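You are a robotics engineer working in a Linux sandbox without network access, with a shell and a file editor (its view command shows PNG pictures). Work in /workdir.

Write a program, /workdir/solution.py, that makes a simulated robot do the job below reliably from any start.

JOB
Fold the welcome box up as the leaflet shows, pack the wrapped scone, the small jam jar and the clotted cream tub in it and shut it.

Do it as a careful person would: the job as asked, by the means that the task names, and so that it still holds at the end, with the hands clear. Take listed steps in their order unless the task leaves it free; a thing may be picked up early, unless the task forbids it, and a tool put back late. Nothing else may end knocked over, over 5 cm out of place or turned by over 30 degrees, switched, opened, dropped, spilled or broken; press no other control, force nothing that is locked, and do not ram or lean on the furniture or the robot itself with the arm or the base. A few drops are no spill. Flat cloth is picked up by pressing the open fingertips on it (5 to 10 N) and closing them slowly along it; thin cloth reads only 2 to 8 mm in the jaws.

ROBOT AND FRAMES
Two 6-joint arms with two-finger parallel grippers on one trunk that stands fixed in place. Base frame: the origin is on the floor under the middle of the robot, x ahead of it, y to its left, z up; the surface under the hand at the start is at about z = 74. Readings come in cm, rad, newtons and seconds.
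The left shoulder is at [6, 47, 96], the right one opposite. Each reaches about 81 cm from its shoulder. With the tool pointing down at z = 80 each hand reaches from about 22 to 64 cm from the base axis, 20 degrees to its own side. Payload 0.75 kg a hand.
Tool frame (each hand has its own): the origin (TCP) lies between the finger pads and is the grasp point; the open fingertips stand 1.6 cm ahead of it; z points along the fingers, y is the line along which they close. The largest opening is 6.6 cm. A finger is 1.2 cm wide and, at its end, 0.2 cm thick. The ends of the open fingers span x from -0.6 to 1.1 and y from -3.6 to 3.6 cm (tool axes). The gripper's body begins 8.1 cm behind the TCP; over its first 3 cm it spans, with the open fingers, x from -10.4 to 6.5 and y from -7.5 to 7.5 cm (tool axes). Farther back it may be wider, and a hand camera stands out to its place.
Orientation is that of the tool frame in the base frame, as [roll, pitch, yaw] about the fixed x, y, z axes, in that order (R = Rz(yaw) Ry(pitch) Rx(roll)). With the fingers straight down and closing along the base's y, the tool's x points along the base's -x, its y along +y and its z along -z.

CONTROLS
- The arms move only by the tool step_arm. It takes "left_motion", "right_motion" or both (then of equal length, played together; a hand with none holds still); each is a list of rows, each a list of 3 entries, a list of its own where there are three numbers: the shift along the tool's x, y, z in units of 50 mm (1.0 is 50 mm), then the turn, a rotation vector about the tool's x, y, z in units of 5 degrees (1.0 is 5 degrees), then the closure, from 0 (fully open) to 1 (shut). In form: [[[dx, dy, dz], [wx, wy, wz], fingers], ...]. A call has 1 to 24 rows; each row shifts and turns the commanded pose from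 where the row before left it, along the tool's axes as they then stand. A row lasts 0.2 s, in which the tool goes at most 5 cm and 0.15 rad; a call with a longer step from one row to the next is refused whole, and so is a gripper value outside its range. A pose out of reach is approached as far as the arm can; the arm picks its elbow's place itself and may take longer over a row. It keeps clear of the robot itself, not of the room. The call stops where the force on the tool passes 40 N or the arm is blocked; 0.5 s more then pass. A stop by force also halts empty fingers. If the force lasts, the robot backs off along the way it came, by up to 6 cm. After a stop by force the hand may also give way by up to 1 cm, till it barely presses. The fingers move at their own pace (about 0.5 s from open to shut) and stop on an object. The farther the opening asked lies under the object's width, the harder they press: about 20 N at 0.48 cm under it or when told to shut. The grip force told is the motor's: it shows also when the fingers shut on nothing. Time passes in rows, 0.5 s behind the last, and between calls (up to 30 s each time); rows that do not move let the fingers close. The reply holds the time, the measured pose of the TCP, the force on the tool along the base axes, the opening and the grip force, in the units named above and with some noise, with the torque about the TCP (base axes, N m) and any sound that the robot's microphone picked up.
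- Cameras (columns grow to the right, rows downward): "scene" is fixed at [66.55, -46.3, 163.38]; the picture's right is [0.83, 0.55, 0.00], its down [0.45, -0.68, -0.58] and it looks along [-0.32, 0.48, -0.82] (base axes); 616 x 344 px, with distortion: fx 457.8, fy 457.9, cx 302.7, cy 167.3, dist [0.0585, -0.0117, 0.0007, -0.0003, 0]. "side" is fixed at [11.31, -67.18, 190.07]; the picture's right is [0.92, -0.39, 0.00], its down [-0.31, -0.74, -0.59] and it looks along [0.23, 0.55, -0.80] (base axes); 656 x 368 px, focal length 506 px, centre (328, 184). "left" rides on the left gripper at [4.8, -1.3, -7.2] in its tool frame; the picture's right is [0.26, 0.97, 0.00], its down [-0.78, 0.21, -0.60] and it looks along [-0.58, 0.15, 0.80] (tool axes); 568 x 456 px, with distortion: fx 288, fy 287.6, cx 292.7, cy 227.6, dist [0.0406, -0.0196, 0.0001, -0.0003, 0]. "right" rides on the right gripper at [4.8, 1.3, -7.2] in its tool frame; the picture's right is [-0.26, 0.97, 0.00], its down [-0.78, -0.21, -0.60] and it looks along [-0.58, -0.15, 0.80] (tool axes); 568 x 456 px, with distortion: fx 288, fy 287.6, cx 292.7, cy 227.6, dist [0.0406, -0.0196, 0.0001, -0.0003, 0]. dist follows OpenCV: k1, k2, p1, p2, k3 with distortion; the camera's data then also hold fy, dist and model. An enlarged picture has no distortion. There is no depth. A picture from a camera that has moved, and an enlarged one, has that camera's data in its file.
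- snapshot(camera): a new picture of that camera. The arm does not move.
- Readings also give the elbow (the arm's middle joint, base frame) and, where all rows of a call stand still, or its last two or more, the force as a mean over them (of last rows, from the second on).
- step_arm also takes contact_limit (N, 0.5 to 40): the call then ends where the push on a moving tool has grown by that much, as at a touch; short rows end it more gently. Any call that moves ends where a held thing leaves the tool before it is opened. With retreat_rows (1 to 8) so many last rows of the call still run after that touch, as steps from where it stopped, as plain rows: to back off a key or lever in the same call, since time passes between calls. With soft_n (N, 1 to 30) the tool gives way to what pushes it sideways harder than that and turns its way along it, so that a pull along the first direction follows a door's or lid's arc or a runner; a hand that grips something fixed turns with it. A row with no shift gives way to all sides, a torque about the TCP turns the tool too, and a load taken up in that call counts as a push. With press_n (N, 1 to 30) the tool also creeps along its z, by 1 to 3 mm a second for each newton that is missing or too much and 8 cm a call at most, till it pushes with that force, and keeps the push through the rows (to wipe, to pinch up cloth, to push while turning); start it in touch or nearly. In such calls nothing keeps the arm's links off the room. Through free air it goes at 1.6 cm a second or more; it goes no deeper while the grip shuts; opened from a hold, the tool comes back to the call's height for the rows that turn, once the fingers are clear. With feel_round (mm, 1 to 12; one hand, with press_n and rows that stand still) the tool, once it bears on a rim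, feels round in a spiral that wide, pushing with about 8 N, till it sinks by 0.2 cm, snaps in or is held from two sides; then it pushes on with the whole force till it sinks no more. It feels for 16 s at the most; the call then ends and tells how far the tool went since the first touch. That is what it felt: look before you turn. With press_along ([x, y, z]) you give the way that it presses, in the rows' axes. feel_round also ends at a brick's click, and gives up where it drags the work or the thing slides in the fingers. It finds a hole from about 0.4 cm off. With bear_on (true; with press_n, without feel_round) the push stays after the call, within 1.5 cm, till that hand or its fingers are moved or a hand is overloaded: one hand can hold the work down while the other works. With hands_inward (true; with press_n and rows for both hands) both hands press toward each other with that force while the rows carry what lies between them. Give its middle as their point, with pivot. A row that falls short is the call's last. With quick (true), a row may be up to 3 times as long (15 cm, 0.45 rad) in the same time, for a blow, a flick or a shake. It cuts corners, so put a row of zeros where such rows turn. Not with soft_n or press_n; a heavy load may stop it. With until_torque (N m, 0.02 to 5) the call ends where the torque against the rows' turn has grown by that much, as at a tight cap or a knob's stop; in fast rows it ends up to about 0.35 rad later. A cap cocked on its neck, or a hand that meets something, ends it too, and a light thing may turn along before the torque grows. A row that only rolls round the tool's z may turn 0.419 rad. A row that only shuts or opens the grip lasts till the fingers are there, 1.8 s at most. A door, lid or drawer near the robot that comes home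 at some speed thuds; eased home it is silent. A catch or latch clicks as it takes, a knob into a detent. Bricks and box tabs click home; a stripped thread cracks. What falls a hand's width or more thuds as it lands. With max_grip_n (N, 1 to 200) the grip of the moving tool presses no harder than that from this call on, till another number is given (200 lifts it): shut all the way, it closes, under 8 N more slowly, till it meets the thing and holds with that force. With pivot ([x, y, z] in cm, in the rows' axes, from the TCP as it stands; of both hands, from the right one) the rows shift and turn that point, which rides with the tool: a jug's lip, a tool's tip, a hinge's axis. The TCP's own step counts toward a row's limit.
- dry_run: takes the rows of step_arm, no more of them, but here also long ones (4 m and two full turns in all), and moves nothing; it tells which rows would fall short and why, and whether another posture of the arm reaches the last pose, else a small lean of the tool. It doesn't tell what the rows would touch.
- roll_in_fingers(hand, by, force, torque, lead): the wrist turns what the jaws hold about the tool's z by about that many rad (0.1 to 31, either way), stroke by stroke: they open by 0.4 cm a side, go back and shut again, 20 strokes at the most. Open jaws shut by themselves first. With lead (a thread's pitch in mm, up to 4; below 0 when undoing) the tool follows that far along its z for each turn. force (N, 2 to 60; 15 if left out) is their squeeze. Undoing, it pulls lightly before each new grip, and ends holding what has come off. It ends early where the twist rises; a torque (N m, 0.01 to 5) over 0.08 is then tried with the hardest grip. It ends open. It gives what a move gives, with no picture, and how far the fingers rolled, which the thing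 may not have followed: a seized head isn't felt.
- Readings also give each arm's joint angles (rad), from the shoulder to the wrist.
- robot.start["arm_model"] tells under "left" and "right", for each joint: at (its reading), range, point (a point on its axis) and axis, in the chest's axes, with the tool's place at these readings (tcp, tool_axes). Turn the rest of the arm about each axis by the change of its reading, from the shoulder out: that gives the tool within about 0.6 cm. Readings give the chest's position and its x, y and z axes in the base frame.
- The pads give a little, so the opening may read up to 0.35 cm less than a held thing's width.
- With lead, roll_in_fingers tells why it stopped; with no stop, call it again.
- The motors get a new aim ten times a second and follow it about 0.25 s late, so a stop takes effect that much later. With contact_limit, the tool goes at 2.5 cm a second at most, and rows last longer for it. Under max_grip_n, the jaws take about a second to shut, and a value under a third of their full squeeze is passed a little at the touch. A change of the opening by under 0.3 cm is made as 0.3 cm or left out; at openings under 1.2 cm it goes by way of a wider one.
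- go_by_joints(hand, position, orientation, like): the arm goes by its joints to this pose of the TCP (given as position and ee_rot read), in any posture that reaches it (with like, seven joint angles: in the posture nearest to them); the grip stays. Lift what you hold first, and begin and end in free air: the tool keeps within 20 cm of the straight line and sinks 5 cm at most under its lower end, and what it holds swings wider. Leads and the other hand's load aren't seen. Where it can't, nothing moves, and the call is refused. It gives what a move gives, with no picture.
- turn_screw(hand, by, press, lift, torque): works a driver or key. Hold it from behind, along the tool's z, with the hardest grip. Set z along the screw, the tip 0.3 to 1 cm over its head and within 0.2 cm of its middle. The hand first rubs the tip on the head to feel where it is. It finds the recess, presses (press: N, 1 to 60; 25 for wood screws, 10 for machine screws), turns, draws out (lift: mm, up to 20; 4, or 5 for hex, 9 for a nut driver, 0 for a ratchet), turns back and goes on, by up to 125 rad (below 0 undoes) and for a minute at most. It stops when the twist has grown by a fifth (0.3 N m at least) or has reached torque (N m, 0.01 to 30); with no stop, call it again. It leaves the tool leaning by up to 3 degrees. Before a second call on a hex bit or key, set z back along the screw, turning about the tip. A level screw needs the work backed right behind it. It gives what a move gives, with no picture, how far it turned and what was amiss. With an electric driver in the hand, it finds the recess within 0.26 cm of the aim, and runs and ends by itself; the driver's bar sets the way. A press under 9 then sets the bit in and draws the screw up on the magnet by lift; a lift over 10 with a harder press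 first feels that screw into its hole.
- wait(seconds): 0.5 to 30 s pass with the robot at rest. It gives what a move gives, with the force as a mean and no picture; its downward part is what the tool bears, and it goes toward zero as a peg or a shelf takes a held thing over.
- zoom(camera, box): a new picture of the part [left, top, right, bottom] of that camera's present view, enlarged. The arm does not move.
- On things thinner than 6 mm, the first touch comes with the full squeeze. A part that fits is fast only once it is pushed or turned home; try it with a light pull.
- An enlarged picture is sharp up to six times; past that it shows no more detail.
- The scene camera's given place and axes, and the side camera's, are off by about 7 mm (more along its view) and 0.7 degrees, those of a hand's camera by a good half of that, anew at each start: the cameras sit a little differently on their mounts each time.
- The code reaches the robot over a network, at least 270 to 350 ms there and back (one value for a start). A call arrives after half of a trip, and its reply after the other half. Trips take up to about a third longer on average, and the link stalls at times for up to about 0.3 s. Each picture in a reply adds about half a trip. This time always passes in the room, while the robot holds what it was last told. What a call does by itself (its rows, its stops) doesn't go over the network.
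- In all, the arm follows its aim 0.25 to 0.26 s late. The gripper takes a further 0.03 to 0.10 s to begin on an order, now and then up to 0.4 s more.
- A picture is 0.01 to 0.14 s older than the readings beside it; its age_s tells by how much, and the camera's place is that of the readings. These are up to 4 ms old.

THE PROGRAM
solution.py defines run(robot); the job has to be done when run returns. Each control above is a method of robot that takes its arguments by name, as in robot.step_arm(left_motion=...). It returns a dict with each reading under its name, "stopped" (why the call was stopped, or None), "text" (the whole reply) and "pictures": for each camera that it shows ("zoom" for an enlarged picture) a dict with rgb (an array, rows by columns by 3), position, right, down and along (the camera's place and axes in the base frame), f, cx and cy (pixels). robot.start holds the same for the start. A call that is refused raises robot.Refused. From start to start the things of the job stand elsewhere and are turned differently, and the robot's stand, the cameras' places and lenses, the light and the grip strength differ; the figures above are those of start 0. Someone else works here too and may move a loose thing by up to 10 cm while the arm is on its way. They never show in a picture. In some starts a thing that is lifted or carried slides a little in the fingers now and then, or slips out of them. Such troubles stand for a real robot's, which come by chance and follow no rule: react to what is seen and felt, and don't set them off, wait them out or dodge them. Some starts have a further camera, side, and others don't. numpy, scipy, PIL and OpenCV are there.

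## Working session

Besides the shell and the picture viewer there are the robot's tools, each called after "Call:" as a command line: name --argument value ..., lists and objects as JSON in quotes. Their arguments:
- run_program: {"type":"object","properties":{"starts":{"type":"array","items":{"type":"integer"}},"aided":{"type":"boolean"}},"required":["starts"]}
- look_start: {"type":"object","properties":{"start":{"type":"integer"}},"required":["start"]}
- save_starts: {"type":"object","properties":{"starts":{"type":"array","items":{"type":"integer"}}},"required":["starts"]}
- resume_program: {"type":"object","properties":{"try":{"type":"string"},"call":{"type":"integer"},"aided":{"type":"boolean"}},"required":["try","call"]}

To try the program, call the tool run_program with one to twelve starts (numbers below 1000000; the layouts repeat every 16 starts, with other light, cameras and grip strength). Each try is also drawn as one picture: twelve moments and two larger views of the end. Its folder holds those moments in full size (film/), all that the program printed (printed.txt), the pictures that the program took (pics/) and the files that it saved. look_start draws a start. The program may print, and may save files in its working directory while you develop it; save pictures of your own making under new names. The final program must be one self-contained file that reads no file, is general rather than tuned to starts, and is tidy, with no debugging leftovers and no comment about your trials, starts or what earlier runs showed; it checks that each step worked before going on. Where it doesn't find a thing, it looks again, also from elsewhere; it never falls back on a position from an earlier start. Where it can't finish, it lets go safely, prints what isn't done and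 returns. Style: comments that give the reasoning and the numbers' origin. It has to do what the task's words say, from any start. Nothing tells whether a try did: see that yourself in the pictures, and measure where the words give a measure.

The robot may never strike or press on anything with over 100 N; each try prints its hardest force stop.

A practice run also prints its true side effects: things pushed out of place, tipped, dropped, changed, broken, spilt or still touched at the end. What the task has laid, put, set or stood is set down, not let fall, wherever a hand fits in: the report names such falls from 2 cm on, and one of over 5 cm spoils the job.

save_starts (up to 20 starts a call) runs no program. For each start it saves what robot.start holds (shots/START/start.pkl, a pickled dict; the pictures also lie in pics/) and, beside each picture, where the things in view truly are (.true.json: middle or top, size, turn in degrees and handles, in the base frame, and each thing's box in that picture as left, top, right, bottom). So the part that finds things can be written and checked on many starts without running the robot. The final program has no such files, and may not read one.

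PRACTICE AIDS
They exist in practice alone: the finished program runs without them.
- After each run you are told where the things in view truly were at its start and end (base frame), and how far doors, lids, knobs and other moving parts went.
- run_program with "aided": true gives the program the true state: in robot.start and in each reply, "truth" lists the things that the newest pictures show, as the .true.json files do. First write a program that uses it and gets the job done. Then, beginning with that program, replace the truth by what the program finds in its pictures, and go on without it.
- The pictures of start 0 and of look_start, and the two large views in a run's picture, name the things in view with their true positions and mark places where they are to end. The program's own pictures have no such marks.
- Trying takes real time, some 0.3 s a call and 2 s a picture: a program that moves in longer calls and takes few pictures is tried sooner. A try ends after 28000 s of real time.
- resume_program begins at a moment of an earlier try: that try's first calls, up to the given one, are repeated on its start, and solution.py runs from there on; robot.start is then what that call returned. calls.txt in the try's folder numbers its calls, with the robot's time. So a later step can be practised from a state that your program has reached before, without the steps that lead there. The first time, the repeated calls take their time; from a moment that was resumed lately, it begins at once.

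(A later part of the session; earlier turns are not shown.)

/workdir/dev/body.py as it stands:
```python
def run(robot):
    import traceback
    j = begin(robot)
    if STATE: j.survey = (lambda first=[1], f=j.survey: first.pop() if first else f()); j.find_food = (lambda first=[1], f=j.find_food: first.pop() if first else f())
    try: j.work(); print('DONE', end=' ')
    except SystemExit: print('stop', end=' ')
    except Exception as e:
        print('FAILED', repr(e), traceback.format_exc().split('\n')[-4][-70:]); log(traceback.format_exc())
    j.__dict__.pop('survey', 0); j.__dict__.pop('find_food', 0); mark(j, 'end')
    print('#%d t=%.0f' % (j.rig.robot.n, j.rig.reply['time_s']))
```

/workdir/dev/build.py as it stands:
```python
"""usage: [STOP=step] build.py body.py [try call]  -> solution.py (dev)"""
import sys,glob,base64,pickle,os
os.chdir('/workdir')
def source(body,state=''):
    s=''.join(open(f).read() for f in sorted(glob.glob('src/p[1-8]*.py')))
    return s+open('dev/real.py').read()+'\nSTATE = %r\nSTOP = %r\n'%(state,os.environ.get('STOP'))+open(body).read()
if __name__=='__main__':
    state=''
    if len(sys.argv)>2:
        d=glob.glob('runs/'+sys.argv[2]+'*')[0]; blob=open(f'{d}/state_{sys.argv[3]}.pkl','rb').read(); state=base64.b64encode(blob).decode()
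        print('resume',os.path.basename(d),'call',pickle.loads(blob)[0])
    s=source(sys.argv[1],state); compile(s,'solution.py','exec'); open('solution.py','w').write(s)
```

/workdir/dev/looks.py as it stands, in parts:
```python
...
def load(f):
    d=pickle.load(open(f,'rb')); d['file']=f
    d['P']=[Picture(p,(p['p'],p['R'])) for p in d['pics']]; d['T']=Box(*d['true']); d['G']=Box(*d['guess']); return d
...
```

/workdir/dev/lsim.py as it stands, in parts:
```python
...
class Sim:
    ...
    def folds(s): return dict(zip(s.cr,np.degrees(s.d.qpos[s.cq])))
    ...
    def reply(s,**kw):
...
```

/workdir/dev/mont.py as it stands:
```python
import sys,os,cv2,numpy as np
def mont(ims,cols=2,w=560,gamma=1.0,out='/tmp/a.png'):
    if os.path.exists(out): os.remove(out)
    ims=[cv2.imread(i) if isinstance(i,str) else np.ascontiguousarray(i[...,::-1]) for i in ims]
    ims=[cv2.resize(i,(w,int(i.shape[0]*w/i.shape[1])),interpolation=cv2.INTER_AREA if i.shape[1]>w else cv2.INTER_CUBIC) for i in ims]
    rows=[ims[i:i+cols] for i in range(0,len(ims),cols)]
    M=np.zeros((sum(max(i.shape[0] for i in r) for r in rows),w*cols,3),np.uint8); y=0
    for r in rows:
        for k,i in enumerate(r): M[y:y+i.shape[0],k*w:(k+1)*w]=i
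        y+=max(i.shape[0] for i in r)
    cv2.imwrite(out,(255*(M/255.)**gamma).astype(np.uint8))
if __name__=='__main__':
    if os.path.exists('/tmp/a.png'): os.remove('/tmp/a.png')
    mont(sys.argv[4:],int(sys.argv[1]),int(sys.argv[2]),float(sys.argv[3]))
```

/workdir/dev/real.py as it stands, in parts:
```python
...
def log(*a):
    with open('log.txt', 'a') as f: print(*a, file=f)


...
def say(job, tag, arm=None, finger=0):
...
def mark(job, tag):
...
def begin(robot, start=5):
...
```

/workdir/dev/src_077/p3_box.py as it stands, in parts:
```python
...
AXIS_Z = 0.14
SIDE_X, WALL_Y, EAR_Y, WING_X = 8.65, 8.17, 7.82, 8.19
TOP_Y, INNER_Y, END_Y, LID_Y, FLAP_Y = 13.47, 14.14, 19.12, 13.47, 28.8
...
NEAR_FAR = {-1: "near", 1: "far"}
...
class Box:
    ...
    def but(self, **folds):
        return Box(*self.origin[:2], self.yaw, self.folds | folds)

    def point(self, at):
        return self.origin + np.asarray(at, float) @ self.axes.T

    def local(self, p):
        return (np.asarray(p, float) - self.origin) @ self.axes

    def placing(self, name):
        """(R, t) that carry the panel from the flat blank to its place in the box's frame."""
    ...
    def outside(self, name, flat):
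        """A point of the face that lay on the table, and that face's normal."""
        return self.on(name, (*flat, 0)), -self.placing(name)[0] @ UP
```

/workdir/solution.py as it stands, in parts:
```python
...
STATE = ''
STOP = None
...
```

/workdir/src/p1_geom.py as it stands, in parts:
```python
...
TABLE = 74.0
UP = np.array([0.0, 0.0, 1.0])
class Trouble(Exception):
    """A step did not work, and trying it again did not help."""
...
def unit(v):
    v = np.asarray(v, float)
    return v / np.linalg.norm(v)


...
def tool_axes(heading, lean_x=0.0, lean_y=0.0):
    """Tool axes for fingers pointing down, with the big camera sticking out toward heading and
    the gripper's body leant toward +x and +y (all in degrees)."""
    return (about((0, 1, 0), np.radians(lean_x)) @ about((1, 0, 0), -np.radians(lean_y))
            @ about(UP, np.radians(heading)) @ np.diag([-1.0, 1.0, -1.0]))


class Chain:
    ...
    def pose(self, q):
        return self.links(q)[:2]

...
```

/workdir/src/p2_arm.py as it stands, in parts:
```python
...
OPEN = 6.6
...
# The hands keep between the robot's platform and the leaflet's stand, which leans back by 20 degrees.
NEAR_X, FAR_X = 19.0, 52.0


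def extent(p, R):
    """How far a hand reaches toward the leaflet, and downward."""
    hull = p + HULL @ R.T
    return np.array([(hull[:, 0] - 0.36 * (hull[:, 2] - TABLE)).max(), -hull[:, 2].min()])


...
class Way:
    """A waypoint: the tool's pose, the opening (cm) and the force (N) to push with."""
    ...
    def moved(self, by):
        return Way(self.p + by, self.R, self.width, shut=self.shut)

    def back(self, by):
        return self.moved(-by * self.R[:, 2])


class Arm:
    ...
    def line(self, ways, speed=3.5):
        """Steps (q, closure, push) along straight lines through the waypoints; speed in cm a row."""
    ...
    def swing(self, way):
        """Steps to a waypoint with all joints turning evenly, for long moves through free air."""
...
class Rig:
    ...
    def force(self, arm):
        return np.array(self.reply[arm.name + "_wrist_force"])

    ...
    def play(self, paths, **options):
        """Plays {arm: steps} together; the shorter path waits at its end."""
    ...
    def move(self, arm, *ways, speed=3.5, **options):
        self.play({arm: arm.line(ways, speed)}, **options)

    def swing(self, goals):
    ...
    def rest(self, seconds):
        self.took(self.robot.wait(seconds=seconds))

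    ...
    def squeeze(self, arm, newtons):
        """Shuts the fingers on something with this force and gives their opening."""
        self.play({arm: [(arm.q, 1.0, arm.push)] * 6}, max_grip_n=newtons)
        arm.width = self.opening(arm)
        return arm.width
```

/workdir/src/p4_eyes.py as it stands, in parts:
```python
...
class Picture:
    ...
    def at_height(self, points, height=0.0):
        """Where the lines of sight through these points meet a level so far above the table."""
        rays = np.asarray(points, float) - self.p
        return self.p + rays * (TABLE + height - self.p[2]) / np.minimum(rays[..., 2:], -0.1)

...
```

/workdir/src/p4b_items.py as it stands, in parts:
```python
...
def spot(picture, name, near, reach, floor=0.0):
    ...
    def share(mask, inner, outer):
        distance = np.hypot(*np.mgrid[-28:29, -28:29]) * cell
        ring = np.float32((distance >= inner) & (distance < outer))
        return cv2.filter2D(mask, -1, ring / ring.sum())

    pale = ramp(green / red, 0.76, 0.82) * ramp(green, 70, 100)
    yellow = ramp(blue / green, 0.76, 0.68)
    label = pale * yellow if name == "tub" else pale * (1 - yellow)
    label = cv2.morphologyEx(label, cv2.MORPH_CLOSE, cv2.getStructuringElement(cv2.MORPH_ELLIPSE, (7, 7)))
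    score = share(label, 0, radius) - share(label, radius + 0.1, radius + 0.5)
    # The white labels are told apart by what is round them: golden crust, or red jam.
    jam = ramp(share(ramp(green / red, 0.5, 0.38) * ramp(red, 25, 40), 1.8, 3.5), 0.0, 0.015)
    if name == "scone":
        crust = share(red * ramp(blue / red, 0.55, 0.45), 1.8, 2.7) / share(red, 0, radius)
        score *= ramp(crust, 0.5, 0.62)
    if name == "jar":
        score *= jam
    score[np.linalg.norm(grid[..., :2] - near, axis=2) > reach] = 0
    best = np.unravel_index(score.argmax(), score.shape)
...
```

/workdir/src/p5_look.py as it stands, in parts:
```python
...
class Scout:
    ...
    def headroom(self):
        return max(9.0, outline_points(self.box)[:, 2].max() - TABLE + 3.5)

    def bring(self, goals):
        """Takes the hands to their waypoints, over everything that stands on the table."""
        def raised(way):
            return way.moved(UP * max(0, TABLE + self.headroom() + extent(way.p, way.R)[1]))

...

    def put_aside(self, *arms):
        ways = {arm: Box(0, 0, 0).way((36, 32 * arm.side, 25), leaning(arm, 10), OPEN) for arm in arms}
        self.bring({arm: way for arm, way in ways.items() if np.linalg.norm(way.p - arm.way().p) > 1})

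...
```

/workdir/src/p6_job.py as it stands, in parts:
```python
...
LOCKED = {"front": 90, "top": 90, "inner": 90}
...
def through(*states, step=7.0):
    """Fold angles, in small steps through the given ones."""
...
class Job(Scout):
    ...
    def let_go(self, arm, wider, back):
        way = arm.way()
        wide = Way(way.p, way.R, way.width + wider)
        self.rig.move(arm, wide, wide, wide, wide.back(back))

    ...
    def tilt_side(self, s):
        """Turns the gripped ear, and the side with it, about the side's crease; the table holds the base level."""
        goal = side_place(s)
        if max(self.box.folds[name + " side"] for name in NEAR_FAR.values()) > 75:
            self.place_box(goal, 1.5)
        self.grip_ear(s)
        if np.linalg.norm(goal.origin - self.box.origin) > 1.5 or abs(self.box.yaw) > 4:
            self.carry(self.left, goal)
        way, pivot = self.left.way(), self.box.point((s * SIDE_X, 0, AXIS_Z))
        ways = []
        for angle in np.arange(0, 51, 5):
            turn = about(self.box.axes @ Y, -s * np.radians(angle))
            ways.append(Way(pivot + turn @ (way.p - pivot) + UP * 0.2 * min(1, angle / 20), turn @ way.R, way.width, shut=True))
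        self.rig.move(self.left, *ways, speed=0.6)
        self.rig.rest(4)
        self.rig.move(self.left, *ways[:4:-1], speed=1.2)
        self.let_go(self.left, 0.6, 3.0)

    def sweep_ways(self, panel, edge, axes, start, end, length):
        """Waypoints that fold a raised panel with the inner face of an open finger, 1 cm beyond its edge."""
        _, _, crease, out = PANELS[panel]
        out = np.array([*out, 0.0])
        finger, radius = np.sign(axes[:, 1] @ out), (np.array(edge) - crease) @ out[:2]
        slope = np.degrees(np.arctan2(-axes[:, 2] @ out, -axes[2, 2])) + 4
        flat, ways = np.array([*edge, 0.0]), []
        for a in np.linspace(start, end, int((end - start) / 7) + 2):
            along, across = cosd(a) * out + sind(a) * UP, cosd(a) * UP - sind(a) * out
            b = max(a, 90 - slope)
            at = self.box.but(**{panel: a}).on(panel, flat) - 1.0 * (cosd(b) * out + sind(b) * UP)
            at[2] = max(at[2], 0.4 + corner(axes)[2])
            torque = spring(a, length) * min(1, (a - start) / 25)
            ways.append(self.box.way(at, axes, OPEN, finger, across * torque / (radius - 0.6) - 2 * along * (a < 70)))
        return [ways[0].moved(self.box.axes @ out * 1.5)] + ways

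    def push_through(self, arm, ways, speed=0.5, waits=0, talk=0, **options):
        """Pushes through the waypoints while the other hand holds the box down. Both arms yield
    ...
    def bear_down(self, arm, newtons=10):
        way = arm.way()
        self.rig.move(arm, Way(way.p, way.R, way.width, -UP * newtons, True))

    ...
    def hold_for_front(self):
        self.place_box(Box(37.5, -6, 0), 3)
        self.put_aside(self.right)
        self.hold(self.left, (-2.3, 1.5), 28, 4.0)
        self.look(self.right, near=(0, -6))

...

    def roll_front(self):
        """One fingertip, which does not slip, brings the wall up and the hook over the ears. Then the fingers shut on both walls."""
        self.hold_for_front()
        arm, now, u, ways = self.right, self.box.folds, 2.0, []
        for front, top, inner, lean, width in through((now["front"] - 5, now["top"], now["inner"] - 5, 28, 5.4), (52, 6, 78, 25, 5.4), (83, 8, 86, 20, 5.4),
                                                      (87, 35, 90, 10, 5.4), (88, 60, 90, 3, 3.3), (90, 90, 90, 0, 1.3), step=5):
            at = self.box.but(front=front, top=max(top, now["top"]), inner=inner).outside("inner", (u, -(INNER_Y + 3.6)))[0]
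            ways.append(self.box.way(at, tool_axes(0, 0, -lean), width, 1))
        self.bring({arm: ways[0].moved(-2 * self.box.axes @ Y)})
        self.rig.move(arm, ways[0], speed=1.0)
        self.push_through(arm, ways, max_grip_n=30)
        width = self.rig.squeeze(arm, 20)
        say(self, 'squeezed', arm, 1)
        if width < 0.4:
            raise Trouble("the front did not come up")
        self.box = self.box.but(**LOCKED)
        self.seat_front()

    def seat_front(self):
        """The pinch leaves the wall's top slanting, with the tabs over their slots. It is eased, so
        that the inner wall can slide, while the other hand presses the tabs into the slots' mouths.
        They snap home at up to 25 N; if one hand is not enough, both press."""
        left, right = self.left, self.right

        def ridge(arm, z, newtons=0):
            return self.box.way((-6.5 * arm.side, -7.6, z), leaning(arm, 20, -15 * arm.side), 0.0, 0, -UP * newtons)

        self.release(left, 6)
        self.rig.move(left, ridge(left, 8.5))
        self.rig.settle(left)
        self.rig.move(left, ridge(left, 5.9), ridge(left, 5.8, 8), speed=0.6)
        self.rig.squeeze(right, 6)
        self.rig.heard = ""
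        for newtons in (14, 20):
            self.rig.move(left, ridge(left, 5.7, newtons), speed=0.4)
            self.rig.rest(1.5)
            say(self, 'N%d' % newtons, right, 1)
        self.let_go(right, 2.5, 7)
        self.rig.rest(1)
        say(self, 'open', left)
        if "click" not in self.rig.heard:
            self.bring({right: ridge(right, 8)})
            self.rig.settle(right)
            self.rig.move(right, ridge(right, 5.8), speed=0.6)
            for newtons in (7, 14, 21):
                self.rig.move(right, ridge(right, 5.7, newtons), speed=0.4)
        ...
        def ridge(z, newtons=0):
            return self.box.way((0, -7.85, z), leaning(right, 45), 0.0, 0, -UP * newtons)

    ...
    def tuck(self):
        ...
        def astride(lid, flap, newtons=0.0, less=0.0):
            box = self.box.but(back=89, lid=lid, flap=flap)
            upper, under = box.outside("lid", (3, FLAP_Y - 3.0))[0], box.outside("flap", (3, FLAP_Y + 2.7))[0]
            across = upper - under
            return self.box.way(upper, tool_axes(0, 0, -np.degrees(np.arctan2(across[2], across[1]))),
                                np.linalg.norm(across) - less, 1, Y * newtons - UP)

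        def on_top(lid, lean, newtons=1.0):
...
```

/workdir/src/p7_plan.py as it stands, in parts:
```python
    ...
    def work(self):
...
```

```bash
cd /workdir; cp -r src dev/src_080; python3 - <<'E'
import re
p='src/p3_box.py'; s=open(p).read()
s+='''
    def astride(self, first, second, push=(0, 0, 0), less=0.0):
        """A waypoint with a fingertip at each of two points; the second lies farther toward the lid."""
        across = second - first
        axes = tool_axes(0, 0, -np.degrees(np.arctan2(across[2], across[1])))
        return self.way(second, axes, np.linalg.norm(across) - less, 1, push)
'''
open(p,'w').write(s)
p='src/p6_job.py'; s=open(p).read()
a=s.index('    def roll_front(self):'); b=s.index('    def seat_front(self):')
s=s[:a]+'''    def roll_front(self):
        """The open jaws take in the hook, and the lower finger raises the wall. Then the upper one
        rolls the inner wall over the ears, and the fingers shut on both walls."""
        self.hold_for_front()
        arm, now = self.right, self.box.folds["front"]

        def behind(front, newtons=0.0):
            at, normal = self.box.but(front=front).outside("front", (2, -(WALL_Y + 4.9)))
            return self.box.way(at, tool_axes(0, 0, -np.interp(front, (30, 88), (55, 64))), OPEN, -1, -normal * newtons)

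        def astride(front, top, inner, height):
            box = self.box.but(front=front, top=top, inner=inner)
            at, normal = box.outside("inner", (2, -(INNER_Y + 3.6)))
            return self.box.astride(box.outside("front", (2, -(WALL_Y + height)))[0], at, -normal * 3)

        first = behind(max(now - 15, 9))
        self.bring({arm: first.back(6)})
        self.rig.move(arm, first, speed=1.5)
        ways = [behind(front, 3) for front, in through((now,), (88,), step=6)]
        self.push_through(arm, ways + [Way(*astride(88, 0, 42, 4.9).__dict__.values())] if 0 else ways, max_grip_n=20, talk=1)
        self.push_through(arm, [astride(*state) for state in through((88, 0, 40, 4.9), (88, 4, 70, 4.0), (88, 10, 90, 2.6), (89, 15, 115, 2.2),
                                                                     (90, 35, 122, 2.2), (90, 50, 122, 2.2))], talk=1)
        width = self.rig.squeeze(arm, 20)
        say(self, 'squeezed', arm, 1)
        if not 0.4 < width < 2:
            raise Trouble("the inner wall did not come over")
        self.box = self.box.but(**LOCKED)
        self.seat_front()

'''+s[b:]
s=s.replace('''        self.push_through(arm, ways + [Way(*astride(88, 0, 42, 4.9).__dict__.values())] if 0 else ways, max_grip_n=20, talk=1)
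        self.push_through(arm, [astride(*state) for state in through((88, 0, 40, 4.9), (88, 4, 70, 4.0), (88, 10, 90, 2.6), (89, 15, 115, 2.2),
                                                                     (90, 35, 122, 2.2), (90, 50, 122, 2.2))], talk=1)
''','''        ways += [astride(*state) for state in through((88, 0, 40, 4.9), (88, 4, 70, 4.0), (88, 10, 90, 2.6),
                                                      (89, 15, 115, 2.2), (90, 35, 122, 2.2), (90, 50, 122, 2.2))]
        self.push_through(arm, ways, max_grip_n=20, talk=1)
''')
s=s.replace('''        for newtons in (14, 20):
            self.rig.move(left, ridge(left, 5.7, newtons), speed=0.4)
            self.rig.rest(1.5)
            say(self, 'N%d' % newtons, right, 1)
''','''        self.bear_down(right)
        for newtons in (14, 20, 22):
            self.rig.move(left, ridge(left, 5.7, newtons), speed=0.4)
            self.rig.rest(2.5)
            say(self, 'N%d L%.0f' % (newtons, self.rig.force(left)[2]), right, 1)
            if "click" in self.rig.heard:
                break
        self.bear_down(right, 0)
''')
s=s.replace('''            upper, under = box.outside("lid", (3, FLAP_Y - 3.0))[0], box.outside("flap", (3, FLAP_Y + 2.7))[0]
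            across = upper - under
            return self.box.way(upper, tool_axes(0, 0, -np.degrees(np.arctan2(across[2], across[1]))),
                                np.linalg.norm(across) - less, 1, Y * newtons - UP)
''','''            return self.box.astride(box.outside("flap", (3, FLAP_Y + 2.7))[0], box.outside("lid", (3, FLAP_Y - 3.0))[0], Y * newtons - UP, less)
''')
a=s.index('        way, pivot = self.left.way(), self.box.point((s * SIDE_X, 0, AXIS_Z))'); b=s.index('    def sweep_ways(')
s=s[:a]+'''        way, name, ways = self.left.way(), f"{NEAR_FAR[s]} back ear", []
        # The ear is bent up first, or else the slit would close on the fingertip and wedge it out.
        for side, ear in through((0, 0), (2, 17), (50, 17), step=5):
            R, t = self.box.but(**{NEAR_FAR[s] + " side": side, name: ear}).placing(name)
            ways.append(Way(self.box.point(R @ self.box.local(way.p) + t), self.box.axes @ R @ self.box.axes.T @ way.R, way.width, shut=True))
        self.rig.move(self.left, *ways, speed=0.6)
        say(self, 'tilted', self.left, -1)
        self.rig.rest(4)
        self.rig.move(self.left, *ways[:8:-1], speed=1.2)
        self.let_go(self.left, 0.6, 3.0)

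'''+s[b:]
open(p,'w').write(s)
p='src/p5_look.py'; s=open(p).read()
a=s.index('        def raised(way):'); b=s.index('    def put_aside(')
s=s[:a]+'''        def raised(arm, way):
            way = way.moved(UP * max(0, TABLE + self.headroom() + extent(way.p, way.R)[1]))
            out = way.p - 20 * way.R[:, 2] - arm.chain.points[1]
            return way.moved(-unit(out * (1, 1, 0)) * max(0, np.linalg.norm(out) - REACH))

        self.rig.play({arm: arm.line([raised(arm, arm.way())]) for arm in goals if raised(arm, arm.way()).p[2] > arm.way().p[2] + 0.5})
        self.rig.swing({arm: raised(arm, way) for arm, way in goals.items()})
        self.rig.play({arm: arm.line([way], 2.0) for arm, way in goals.items() if np.any(raised(arm, way).p != way.p)})

'''+s[b:]
open(p,'w').write(s)
p='src/p2_arm.py'; s=open(p).read()
s=s.replace('''NEAR_X, FAR_X = 19.0, 52.0
''','''NEAR_X, FAR_X = 19.0, 52.0
# The wrist, 20 cm behind the tool, gets at most 59 cm from the shoulder.
REACH = 57.5
''')
open(p,'w').write(s)
E
grep -n "57" src/p5_look.py src/p6_job.py | cut -c1-160
STOP='fold the near wing' python3 dev/build.py dev/body.py 080_start7 524
```

```text
src/p5_look.py:30:                    & (np.linalg.norm(places - 20 * axes[:, 2] - arm.chain.points[1], axis=1) < 57)]
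src/p6_job.py:318:        self.rig.move(arm, *[pinch(*state, width, True) for state in through((8, 98), (52, 57))], speed=0.5)
src/p6_job.py:321:        self.rig.move(arm, pinch(36, 57, width, True), speed=1.0)
src/p6_job.py:431:            if (distances(fingers, others).min() > 3.8 and np.linalg.norm(way.p - 20 * way.R[:, 2] - arm.chain.points[1]) < 57.5
resume 080_start7 call 524
```

Call:
resume_program --try "080_start7" --call 524 --aided true

```text
start 7: the program crashed; ended at 1209 s after 0 calls; force stops 0; side effects: none; picture: runs/081_start7/film.png
truly, at the start (base frame, cm): welcome box middle [38.1, 24.6, 74.1], turned 26.0 degrees; wrapped scone middle [43.4, -4.2, 75.5], turned 8.0 degrees; welcome box inside top [38.1, 24.7, 74.3], turned 26.0 degrees; small jam jar middle [30.4, -10.7, 75.6], turned -1.0 degrees; clotted cream tub middle [50.9, -16.0, 75.3], turned -80.0 degrees; welcome box left side middle [28.0, 19.6, 74.1], turned to -0.0 degrees (shut 90.0, open 0.0); welcome box front wall middle [42.9, 14.8, 74.1], turned to -0.0 degrees (shut 90.0, open 0.0); welcome box left front ear middle [32.7, 9.9, 74.1], turned to -0.0 degrees (shut 90.0, open 0.0); welcome box wall top middle [44.2, 12.1, 74.1], turned to -0.0 degrees (shut 90.0, open 0.0); welcome box back wall middle [33.4, 34.3, 74.1], turned to -0.0 degrees (shut 90.0, open 0.0); welcome box inner wall middle [45.4, 9.5, 74.1], turned to -0.0 degrees (shut 90.0, open 0.0); welcome box left back ear middle [23.3, 29.3, 74.1], turned to 0.0 degrees (shut 90.0, open 0.0); welcome box right side middle [48.3, 29.5, 74.1], turned to -0.0 degrees (shut 90.0, open 0.0); welcome box right front ear middle [53.0, 19.8, 74.1], turned to -0.0 degrees (shut 90.0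, open 0.0); welcome box right back ear middle [43.6, 39.2, 74.1], turned to 0.0 degrees (shut 90.0, open 0.0); leaflet middle [66.2, 24.4, 87.3], turned -81.0 degrees
truly, at the end (base frame, cm): welcome box middle [37.4, -5.6, 74.2], turned 1.0 degrees; wrapped scone middle [61.7, -24.9, 75.5], turned -22.0 degrees; welcome box inside top [37.4, -5.4, 74.3], turned 1.0 degrees; small jam jar middle [55.4, -17.2, 75.6], turned -27.0 degrees; clotted cream tub middle [54.2, -24.9, 75.3], turned -89.0 degrees; welcome box inner wall middle [37.7, -19.7, 79.1], turned to 54.4 degrees (shut 90.0, open 0.0); welcome box left front ear middle [31.9, -13.4, 76.8], turned to 91.9 degrees (shut 90.0, open 0.0); welcome box wall top middle [37.7, -19.0, 76.4], turned to 1.4 degrees (shut 90.0, open 0.0); welcome box front wall middle [37.7, -16.2, 75.2], turned to 23.2 degrees (shut 90.0, open 0.0); welcome box right front ear middle [43.3, -13.4, 76.8], turned to 88.6 degrees (shut 90.0, open 0.0); welcome box left side middle [28.8, -5.8, 76.8], turned to 91.0 degrees (shut 90.0, open 0.0); welcome box right side middle [46.1, -5.4, 76.8], turned to 90.7 degrees (shut 90.0, open 0.0); welcome box left back ear middle [31.6, 2.1, 76.8], turned to 90.0 degrees (shut 90.0, open 0.0); welcome box lid flap middle [36.8, 25.4, 74.2], turned to 0.2 degrees (shut 90.0, open 0.0); welcome box right back ear middle [43.0, 2.4, 76.8], turned to 89.3 degrees (shut 90.0, open 0.0); welcome box lid middle [37.0, 15.5, 74.1], turned to -0.0 degrees (shut 90.0, open 0.0)
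truly, parts that move: welcome box left side turns from 90 (shut) to 0 (open) degrees: -0 at the start, -0.2 to 160 on the way, 91 at the end; welcome box front wall turns from 90 (shut) to 0 (open) degrees: -0 at the start, -0.2 to 46.2 on the way, 23.2 at the end; welcome box left front ear turns from 90 (shut) to 0 (open) degrees: -0 at the start, -75.4 to 154.8 on the way, 91.9 at the end; welcome box wall top turns from 90 (shut) to 0 (open) degrees: -0 at the start, -0 to 13.1 on the way, 1.4 at the end; welcome box back wall turns from 90 (shut) to 0 (open) degrees: -0 at the start, -2.8 to 4.2 on the way, -0 at the end; welcome box inner wall turns from 90 (shut) to 0 (open) degrees: -0 at the start, -0 to 95.4 on the way, 54.4 at the end; welcome box left back ear turns from 90 (shut) to 0 (open) degrees: 0 at the start, -75.4 to 152.9 on the way, 90 at the end; welcome box right side turns from 90 (shut) to 0 (open) degrees: -0 at the start, -0 to 160.8 on the way, 90.7 at the end
FAILED AttributeError("Can't get local object 'run.<locals>.<lambda>'")   File "solution.py", line 1772, in mark
Traceback (most recent call last):
  File "solution.py", line 1867, in run
    j.__dict__.pop('survey', 0); j.__dict__.pop('find_food', 0); mark(j, 'end')
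                                                                 ~~~~^^^^^^^^^^
  File "solution.py", line 1769, in mark
    if type(robot._r).__name__ == 'Sim':
            ^^^^^^^^
AttributeError: 'NoneType' object has no attribute '_r'
```

```bash
cd /workdir; cat > dev/body.py <<'E'
def run(robot):
    import traceback
    j = begin(robot)
    if STATE:
        for n in ('survey', 'find_food'):
            setattr(Job, n, lambda job, first=[1], f=getattr(Job, n): first.pop() if first else f(job))
    try: j.work(); print('DONE', end=' ')
    except SystemExit: print('stop', end=' ')
    except Exception as e:
        print('FAILED', repr(e), traceback.format_exc().split('\n')[-4][-70:]); log(traceback.format_exc())
    mark(j, 'end')
    print('#%d t=%.0f' % (j.rig.robot.n, j.rig.reply['time_s']))
E
STOP='fold the near wing' python3 dev/build.py dev/body.py 080_start7 524
```

```text
resume 080_start7 call 524
```

Call:
resume_program --try "080_start7" --call 524 --aided true

```text
start 7: the program ran to its end; ended at 1294 s after 39 calls; force stops 0; side effects: none; picture: runs/082_start7/film.png
truly, at the start (base frame, cm): welcome box middle [38.1, 24.6, 74.1], turned 26.0 degrees; wrapped scone middle [43.4, -4.2, 75.5], turned 8.0 degrees; welcome box inside top [38.1, 24.7, 74.3], turned 26.0 degrees; small jam jar middle [30.4, -10.7, 75.6], turned -1.0 degrees; clotted cream tub middle [50.9, -16.0, 75.3], turned -80.0 degrees; welcome box left side middle [28.0, 19.6, 74.1], turned to -0.0 degrees (shut 90.0, open 0.0); welcome box front wall middle [42.9, 14.8, 74.1], turned to -0.0 degrees (shut 90.0, open 0.0); welcome box left front ear middle [32.7, 9.9, 74.1], turned to -0.0 degrees (shut 90.0, open 0.0); welcome box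 wall top middle [44.2, 12.1, 74.1], turned to -0.0 degrees (shut 90.0, open 0.0); welcome box back wall middle [33.4, 34.3, 74.1], turned to -0.0 degrees (shut 90.0, open 0.0); welcome box inner wall middle [45.4, 9.5, 74.1], turned to -0.0 degrees (shut 90.0, open 0.0); welcome box left back ear middle [23.3, 29.3, 74.1], turned to 0.0 degrees (shut 90.0, open 0.0); welcome box right side middle [48.3, 29.5, 74.1], turned to -0.0 degrees (shut 90.0, open 0.0); welcome box right front ear middle [53.0, 19.8, 74.1], turned to -0.0 degrees (shut 90.0, open 0.0); welcome box right back ear middle [43.6, 39.2, 74.1], turned to 0.0 degrees (shut 90.0, open 0.0); leaflet middle [66.2, 24.4, 87.3], turned -81.0 degrees
truly, at the end (base frame, cm): welcome box middle [37.5, -5.5, 74.2], turned 2.0 degrees; wrapped scone middle [61.7, -24.9, 75.5], turned -22.0 degrees; welcome box inside top [37.5, -5.3, 74.3], turned 2.0 degrees; small jam jar middle [55.4, -17.2, 75.6], turned -27.0 degrees; clotted cream tub middle [54.2, -24.9, 75.3], turned -89.0 degrees; welcome box left front ear middle [32.1, -13.5, 76.7], turned to 89.6 degrees (shut 90.0, open 0.0); welcome box wall top middle [37.7, -13.4, 79.5], turned to 79.9 degrees (shut 90.0, open 0.0); welcome box front wall middle [37.7, -13.7, 76.8], turned to 89.6 degrees (shut 90.0, open 0.0); welcome box inner wall middle [37.7, -13.0, 77.0], turned to 99.2 degrees (shut 90.0, open 0.0); welcome box left side middle [28.9, -5.7, 76.8], turned to 91.3 degrees (shut 90.0, open 0.0); welcome box right front ear middle [43.4, -13.2, 76.7], turned to 89.6 degrees (shut 90.0, open 0.0); welcome box left back ear middle [31.7, 2.2, 76.7], turned to 90.0 degrees (shut 90.0, open 0.0); welcome box right side middle [46.1, -5.3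, 76.8], turned to 91.1 degrees (shut 90.0, open 0.0); welcome box right back ear middle [43.0, 2.5, 76.8], turned to 89.3 degrees (shut 90.0, open 0.0); welcome box lid flap middle [36.7, 25.4, 74.2], turned to 0.2 degrees (shut 90.0, open 0.0); welcome box back wall middle [37.2, 5.3, 74.2], turned to -0.1 degrees (shut 90.0, open 0.0)
truly, parts that move: welcome box left side turns from 90 (shut) to 0 (open) degrees: -0 at the start, -0 to 91.3 on the way, 91.3 at the end; welcome box front wall turns from 90 (shut) to 0 (open) degrees: -0 at the start, -0 to 90.6 on the way, 89.6 at the end; welcome box left front ear turns from 90 (shut) to 0 (open) degrees: -0 at the start, -0 to 91.9 on the way, 89.6 at the end; welcome box wall top turns from 90 (shut) to 0 (open) degrees: -0 at the start, -0 to 80.6 on the way, 79.9 at the end; welcome box back wall turns from 90 (shut) to 0 (open) degrees: -0 at the start, -0.5 to 0.1 on the way, -0.1 at the end; welcome box inner wall turns from 90 (shut) to 0 (open) degrees: -0 at the start, -0 to 139.2 on the way, 99.2 at the end; welcome box left back ear turns from 90 (shut) to 0 (open) degrees: 0 at the start, 0 to 90 on the way, 90 at the end; welcome box right side turns from 90 (shut) to 0 (open) degrees: -0 at the start, -0 to 91.1 on the way, 91.1 at the end
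stop #563 t=1293
```

```bash
cd /workdir; cat > /tmp/l.sh <<'E'
#!/bin/bash
# last run's log, short
d=$(ls -d /workdir/runs/${1:-*} | tail -1); sed -E 's/ (ns|nfe|nbe|fs|ffe|fbe)[=~](8[6-9]|9[0-4])//g; s/ t0$//; s/\(the readings are.*//; s/; the commanded pose.*//' $d/log.txt | grep -v '^   STOP' | cut -c1-${2:-190}
E
chmod +x /tmp/l.sh; cp /tmp/l.sh dev/l.sh; dev/l.sh
```

```text
[524 t=1209] lock the front
  #531 look 0.75 err(0.10 0.20 0.0) 
  #535 g0 tip[2.33, -8.29, 8.38] F[4, -1, -8] w6.60 box(37.4 -5.7 0.6) front=38 inner=54
  #536 g0 tip[2.08, -7.39, 9.86] F[-4, -6, 0] w6.60 box(37.6 -5.6 1.3) front=60 inner=54
  #537 g0 tip[1.94, -5.95, 11.03] F[-7, -6, 4] w6.60 box(37.6 -5.6 1.3) front=83 inner=54
  #538 g1 tip[1.84, -5.6, 8.24] F[1, -3, -7] w4.84 box(37.6 -5.6 1.5) front=87 inner=56
  #539 g1 tip[1.92, -4.72, 7.06] F[-7, -7, 5] w4.84 box(37.6 -5.6 1.5) front=90 top=4 inner=72
  #540 g1 tip[2.09, -4.56, 5.51] F[-4, -5, 3] w4.58 box(37.6 -5.6 1.5) front=90 top=8 inner=93
  #541 g1 tip[2.14, -5.17, 3.99] F[-7, -5, 5] w3.52 box(37.6 -5.6 1.5) front=90 top=11 inner=118
  #542 g2 tip[2.12, -5.98, 2.96] F[-6, -6, 5] w2.35 box(37.6 -5.6 1.5) front=90 top=10 inner=139
  #543 g15 tip[2.11, -6.57, 2.53] F[-6, -5, 5] w1.58 box(37.6 -5.6 1.5) front=91 top=30 inner=133
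  #544 squeezed tip[2.11, -6.97, 2.49] F[-8, -8, 6] w1.21 box(37.6 -5.6 1.5) front=91 top=43 inner=128
   SOUND heard: click, click
  #552 N14 L23 tip[1.65, -7.4, 1.44] F[5, 2, 6] w0.90 box(37.7 -5.5 0.7) front=90 top=80 inner=100
  #555 open tip[-6.73, -7.42, 5.66] F[-3, 7, 21] w0.00 box(37.6 -5.6 1.2) front=90 top=81 inner=99
  #563 look 0.73 err(0.25 -0.15 -0.2) top+10 inner-9 nfe+3
  => box(37.6 -5.6 1.2) front=90 top=80 inner=99
[563 t=1293] fold the near wing
```

```bash
cd /workdir
awk '/fold the lid/{p=1} p' runs/080_start5/log.txt | sed -E 's/ (ns|nfe|nbe|fs|ffe|fbe)[=~](8[6-9]|9[0-4])//g' | cut -c1-200 | head -30; ls runs/080_start5/pics | tail -8; grep -h "food" runs/080_start*/log.txt | cut -c1-170 | head -12
```

```text
[465 t=1058] fold the lid's flap
  #473 look 0.82 err(-0.17 -0.07 0.1) 
  #486 pinched tip[-0.14, 29.98, 7.68] F[-5, -1, 3] w0.22 box(35.6 4.4 -0.1) front=90 top=88 inner=92 back~2 lid=10 flap=13 nw~103 fw~102 t0
  #489 hook tip[-0.17, 27.65, 3.74] F[-8, 0, 2] w0.22 box(35.6 4.4 -0.1) front=90 top=87 inner=92 back~2 lid=3 flap=105 nw=103 fw=102 t0
  #492 wall tip[-0.13, 13.27, 21.23] F[-7, 12, -1] w0.19 box(35.6 4.4 -0.1) front=90 top=87 inner=92 back~2 lid=12 flap=62 nw~103 fw~102 t0
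  #502 look 0.65 err(0.04 -0.13 -0.1) 
  => box(35.6 4.4 -0.1) front=90 top=87 inner=92 back=25 flap=60 nw=103 fw~102
[502 t=1159] pack the scone
  #506 scone 0.99 off [0.1 0.2] 
  #515 scone in the box 0.39 off [ 0.2 -0.1] 
  => box(35.6 4.4 -0.1) front=90 top=87 inner=92 back=25 flap=60 nw~103 fw~102
[515 t=1186] pack the jar
  #519 jar 0.84 off [0.3 0.2] 
  #528 jar in the box 0.46 off [ 0.2 -0.2] 
  => box(35.6 4.4 -0.1) front=90 top=87 inner=92 back=25 flap=60 nw~103 fw~102
[528 t=1213] pack the tub
  #528 ! the right hand cannot reach [39.0, 7.0, 93.0] 
Traceback (most recent call last):
  File "solution.py", line 1650, in attempt
    action()
    ~~~~~~^^
  File "solution.py", line 1505, in pack
    self.transfer(self.right, name, 20, self.box.point((u, v, 0))[:2], self.box.yaw + turn, BOARD)
    ~~~~~~~~~~~~~^^^^^^^^^^^^^^^^^^^^^^^^^^^^^^^^^^^^^^^^^^^^^^^^^^^^^^^^^^^^^^^^^^^^^^^^^^^^^^^^^
  File "solution.py", line 1459, in transfer
    first = self.pick(arm, name, lean)
  File "solution.py", line 1441, in pick
    self.bring({arm: over(self.food[name], heading, lean, 7.0)})
    ~~~~~~~~~~^^^^^^^^^^^^^^^^^^^^^^^^^^^^^^^^^^^^^^^^^^^^^^^^^^
  File "solution.py", line 897, in bring
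564_right.json
564_right.png
573_right.json
573_right.png
577_right.json
577_right.png
587_right.json
587_right.png
  #50 food {'scone': (0.86, [51.0, -14.8]), 'jar': (0.0, [37.9, -22.1]), 'tub': (0.8, [30.3, -15.5])} 
  #52 food {'scone': (1.0, [51.2, -14.9]), 'jar': (0.58, [59.5, 5.6]), 'tub': (0.8, [30.3, -15.5])} 
  #54 food {'scone': (1.0, [51.2, -14.9]), 'jar': (0.71, [60.0, 5.5]), 'tub': (0.8, [30.3, -15.5])} 
  #57 food {'scone': (1.0, [51.2, -14.9]), 'jar': (0.94, [59.9, 5.6]), 'tub': (0.8, [30.3, -15.5])} 
  #50 food {'scone': (0.99, [40.6, -20.1]), 'jar': (0.94, [48.8, -19.8]), 'tub': (0.9, [43.7, -34.0])} 
  #52 food {'scone': (0.99, [40.6, -20.1]), 'jar': (0.94, [48.8, -19.8]), 'tub': (0.9, [43.7, -34.0])} 
  #50 food {'scone': (0.89, [60.9, -16.6]), 'jar': (0.76, [44.1, -21.5]), 'tub': (0.87, [37.8, -30.1])} 
  #52 food {'scone': (0.99, [60.9, -16.5]), 'jar': (0.94, [44.2, -21.7]), 'tub': (0.87, [37.8, -30.1])} 
    self.bring({arm: over(self.food[name], heading, lean, 7.0)})
    self.find_food()
  File "solution.py", line 1003, in find_food
  #43 food {'scone': (0.54, [43.0, -4.1]), 'jar': (0.9, [30.6, -10.8]), 'tub': (0.82, [51.2, -16.3])} 
```

```bash
cd /workdir; ls runs/080_start5/pics/*.png | tail -7; python3 dev/mont.py 2 480 1.0 $(ls runs/080_start5/pics/*.png | tail -4)
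```

```text
runs/080_start5/pics/529_left.png
runs/080_start5/pics/557_left.png
runs/080_start5/pics/560_right.png
runs/080_start5/pics/564_right.png
runs/080_start5/pics/573_right.png
runs/080_start5/pics/577_right.png
runs/080_start5/pics/587_right.png
```

View /tmp/a.png

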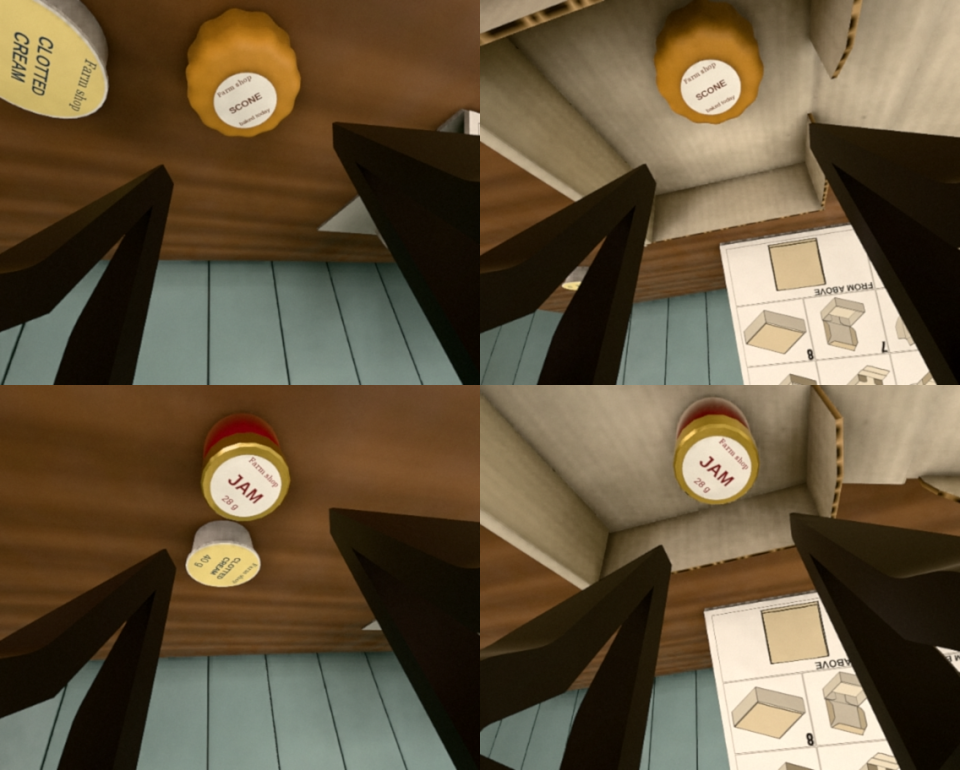

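```bash
cd /workdir; cat > /tmp/sp.py <<'E'
import sys,glob,pickle,json,numpy as np,cv2
sys.path.insert(0,'/workdir/dev'); import build
G={}; exec(compile(''.join(open(f).read() for f in sorted(glob.glob('/workdir/src/p[1-4]*.py'))),'s','exec'),G)
def pic(d): return G['Picture'](dict(d,rgb=d['rgb']),(d['p'],d['R']))
for n,nm in (('564','scone'),('573','scone'),('577','jar'),('587','jar'),('564','tub'),('577','tub')):
    j=json.load(open(f'/workdir/runs/080_start5/pics/{n}_right.json')); j['rgb']=cv2.imread(f'/workdir/runs/080_start5/pics/{n}_right.png')[...,::-1]
    P=G['Picture'](j); c=P.at_height(P.p+P.R[:,2],3)[:2]
    print(n,nm,[ (k,round(float(G['spot'](P,k,c,14)[0]),2)) for k in G['FOOD']])
res={k:([],[],[]) for k in G['FOOD']}
for f in sorted(glob.glob('/workdir/runs/080_start*/look_*.pkl'))[::4]:
    L=pickle.load(open(f,'rb'))
    for d in L['pics']:
        P=pic(d)
        for k in res:
            s,at=G['spot'](P,k,L['true'][:2],13); 
            if k in L['items'] and np.linalg.norm(at-L['items'][k][:2])<3: res[k][0].append(s)
            else: res[k][1].append((round(float(s),2),f[-22:]))
for k,(a,b,_) in res.items(): print(k,'true',np.round(a,2),'false',sorted(b)[-4:])
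E
python3 /tmp/sp.py
python3 - <<'E'
p='/workdir/src/p4b_items.py'; s=open(p).read()
s=s.replace('''    label = cv2.morphologyEx(label, cv2.MORPH_CLOSE, cv2.getStructuringElement(cv2.MORPH_ELLIPSE, (7, 7)))
    score = share(label, 0, radius) - share(label, radius + 0.1, radius + 0.5)
''','''    around = share(label, radius + 0.1, radius + 0.45)
    label = cv2.morphologyEx(label, cv2.MORPH_CLOSE, cv2.getStructuringElement(cv2.MORPH_ELLIPSE, (7, 7)))
    score = share(label, 0, radius) - around
''')
open(p,'w').write(s)
E
python3 /tmp/sp.py
```

```text
564 scone [('scone', 0.86), ('jar', 0.0), ('tub', 0.73)]
573 scone [('scone', 0.65), ('jar', 0.0), ('tub', 0.34)]
577 jar [('scone', 0.11), ('jar', 0.87), ('tub', 0.54)]
587 jar [('scone', 0.09), ('jar', 0.48), ('tub', 0.32)]
564 tub [('scone', 0.86), ('jar', 0.0), ('tub', 0.73)]
577 tub [('scone', 0.11), ('jar', 0.87), ('tub', 0.54)]
scone true [] false [(0.12, '0_start2/look_0368.pkl'), (0.14, '0_start2/look_0469.pkl'), (0.17, '0_start7/look_0468.pkl'), (0.25, '0_start5/look_0348.pkl')]
jar true [] false [(0.01, '0_start1/look_0194.pkl'), (0.01, '0_start1/look_0435.pkl'), (0.02, '0_start1/look_0140.pkl'), (0.22, '0_start1/look_0369.pkl')]
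tub true [] false [(0.32, '0_start5/look_0283.pkl'), (0.32, '0_start5/look_0348.pkl'), (0.41, '0_start5/look_0427.pkl'), (0.42, '0_start5/look_0502.pkl')]
564 scone [('scone', 0.85), ('jar', 0.0), ('tub', 0.72)]
573 scone [('scone', 0.78), ('jar', 0.0), ('tub', 0.37)]
577 jar [('scone', 0.1), ('jar', 0.97), ('tub', 0.55)]
587 jar [('scone', 0.08), ('jar', 0.95), ('tub', 0.33)]
564 tub [('scone', 0.85), ('jar', 0.0), ('tub', 0.72)]
577 tub [('scone', 0.1), ('jar', 0.97), ('tub', 0.55)]
scone true [] false [(0.13, '0_start2/look_0469.pkl'), (0.14, '0_start1/look_0567.pkl'), (0.19, '0_start7/look_0468.pkl'), (0.25, '0_start5/look_0348.pkl')]
jar true [] false [(0.01, '0_start1/look_0435.pkl'), (0.01, '0_start5/look_0348.pkl'), (0.02, '0_start1/look_0140.pkl'), (0.21, '0_start1/look_0369.pkl')]
tub true [] false [(0.33, '0_start5/look_0283.pkl'), (0.35, '0_start5/look_0427.pkl'), (0.41, '0_start5/look_0427.pkl'), (0.44, '0_start5/look_0502.pkl')]
```

```bash
cd /workdir; grep -n "around" src/p4b_items.py; grep -n "def seat_front" -A42 src/p6_job.py | head -60
```

```text
30:    around = share(label, radius + 0.1, radius + 0.45)
32:    score = share(label, 0, radius) - around
354:    def seat_front(self):
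355-        """The pinch leaves the wall's top slanting, with the tabs over their slots. It is eased, so
356-        that the inner wall can slide, while the other hand presses the tabs into the slots' mouths.
357-        They snap home at up to 25 N; if one hand is not enough, both press."""
358-        left, right = self.left, self.right
359-
360-        def ridge(arm, z, newtons=0):
361-            return self.box.way((-6.5 * arm.side, -7.6, z), leaning(arm, 20, -15 * arm.side), 0.0, 0, -UP * newtons)
362-
363-        self.release(left, 6)
364-        self.rig.move(left, ridge(left, 8.5))
365-        self.rig.settle(left)
366-        self.rig.move(left, ridge(left, 5.9), ridge(left, 5.8, 8), speed=0.6)
367-        self.rig.squeeze(right, 6)
368-        self.rig.heard = ""
369-        self.bear_down(right)
370-        for newtons in (14, 20, 22):
371-            self.rig.move(left, ridge(left, 5.7, newtons), speed=0.4)
372-            self.rig.rest(2.5)
373-            say(self, 'N%d L%.0f' % (newtons, self.rig.force(left)[2]), right, 1)
374-            if "click" in self.rig.heard:
375-                break
376-        self.bear_down(right, 0)
377-        self.let_go(right, 2.5, 7)
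378-        self.rig.rest(1)
379-        say(self, 'open', left)
380-        if "click" not in self.rig.heard:
381-            self.bring({right: ridge(right, 8)})
382-            self.rig.settle(right)
383-            self.rig.move(right, ridge(right, 5.8), speed=0.6)
384-            for newtons in (7, 14, 21):
385-                self.rig.move(right, ridge(right, 5.7, newtons), speed=0.4)
386-                self.rig.rest(1.5)
387-                say(self, 'R%d' % newtons, right)
388-                if "click" in self.rig.heard:
389-                    break
390-            self.release(right, 3)
391-        self.release(left, 3)
392-
393-    def fold_wing(self, s):
394-        arm, name = self.left, NEAR_FAR[s] + " wing"
395-        axes, flat = spatula(arm, 90 + 90 * s, -10 * s), (s * (WING_X + 3.2), 24.6)
396-        self.slip_under(arm, flat, axes, Box(36.5 - 2 * s, -11, 0))
```

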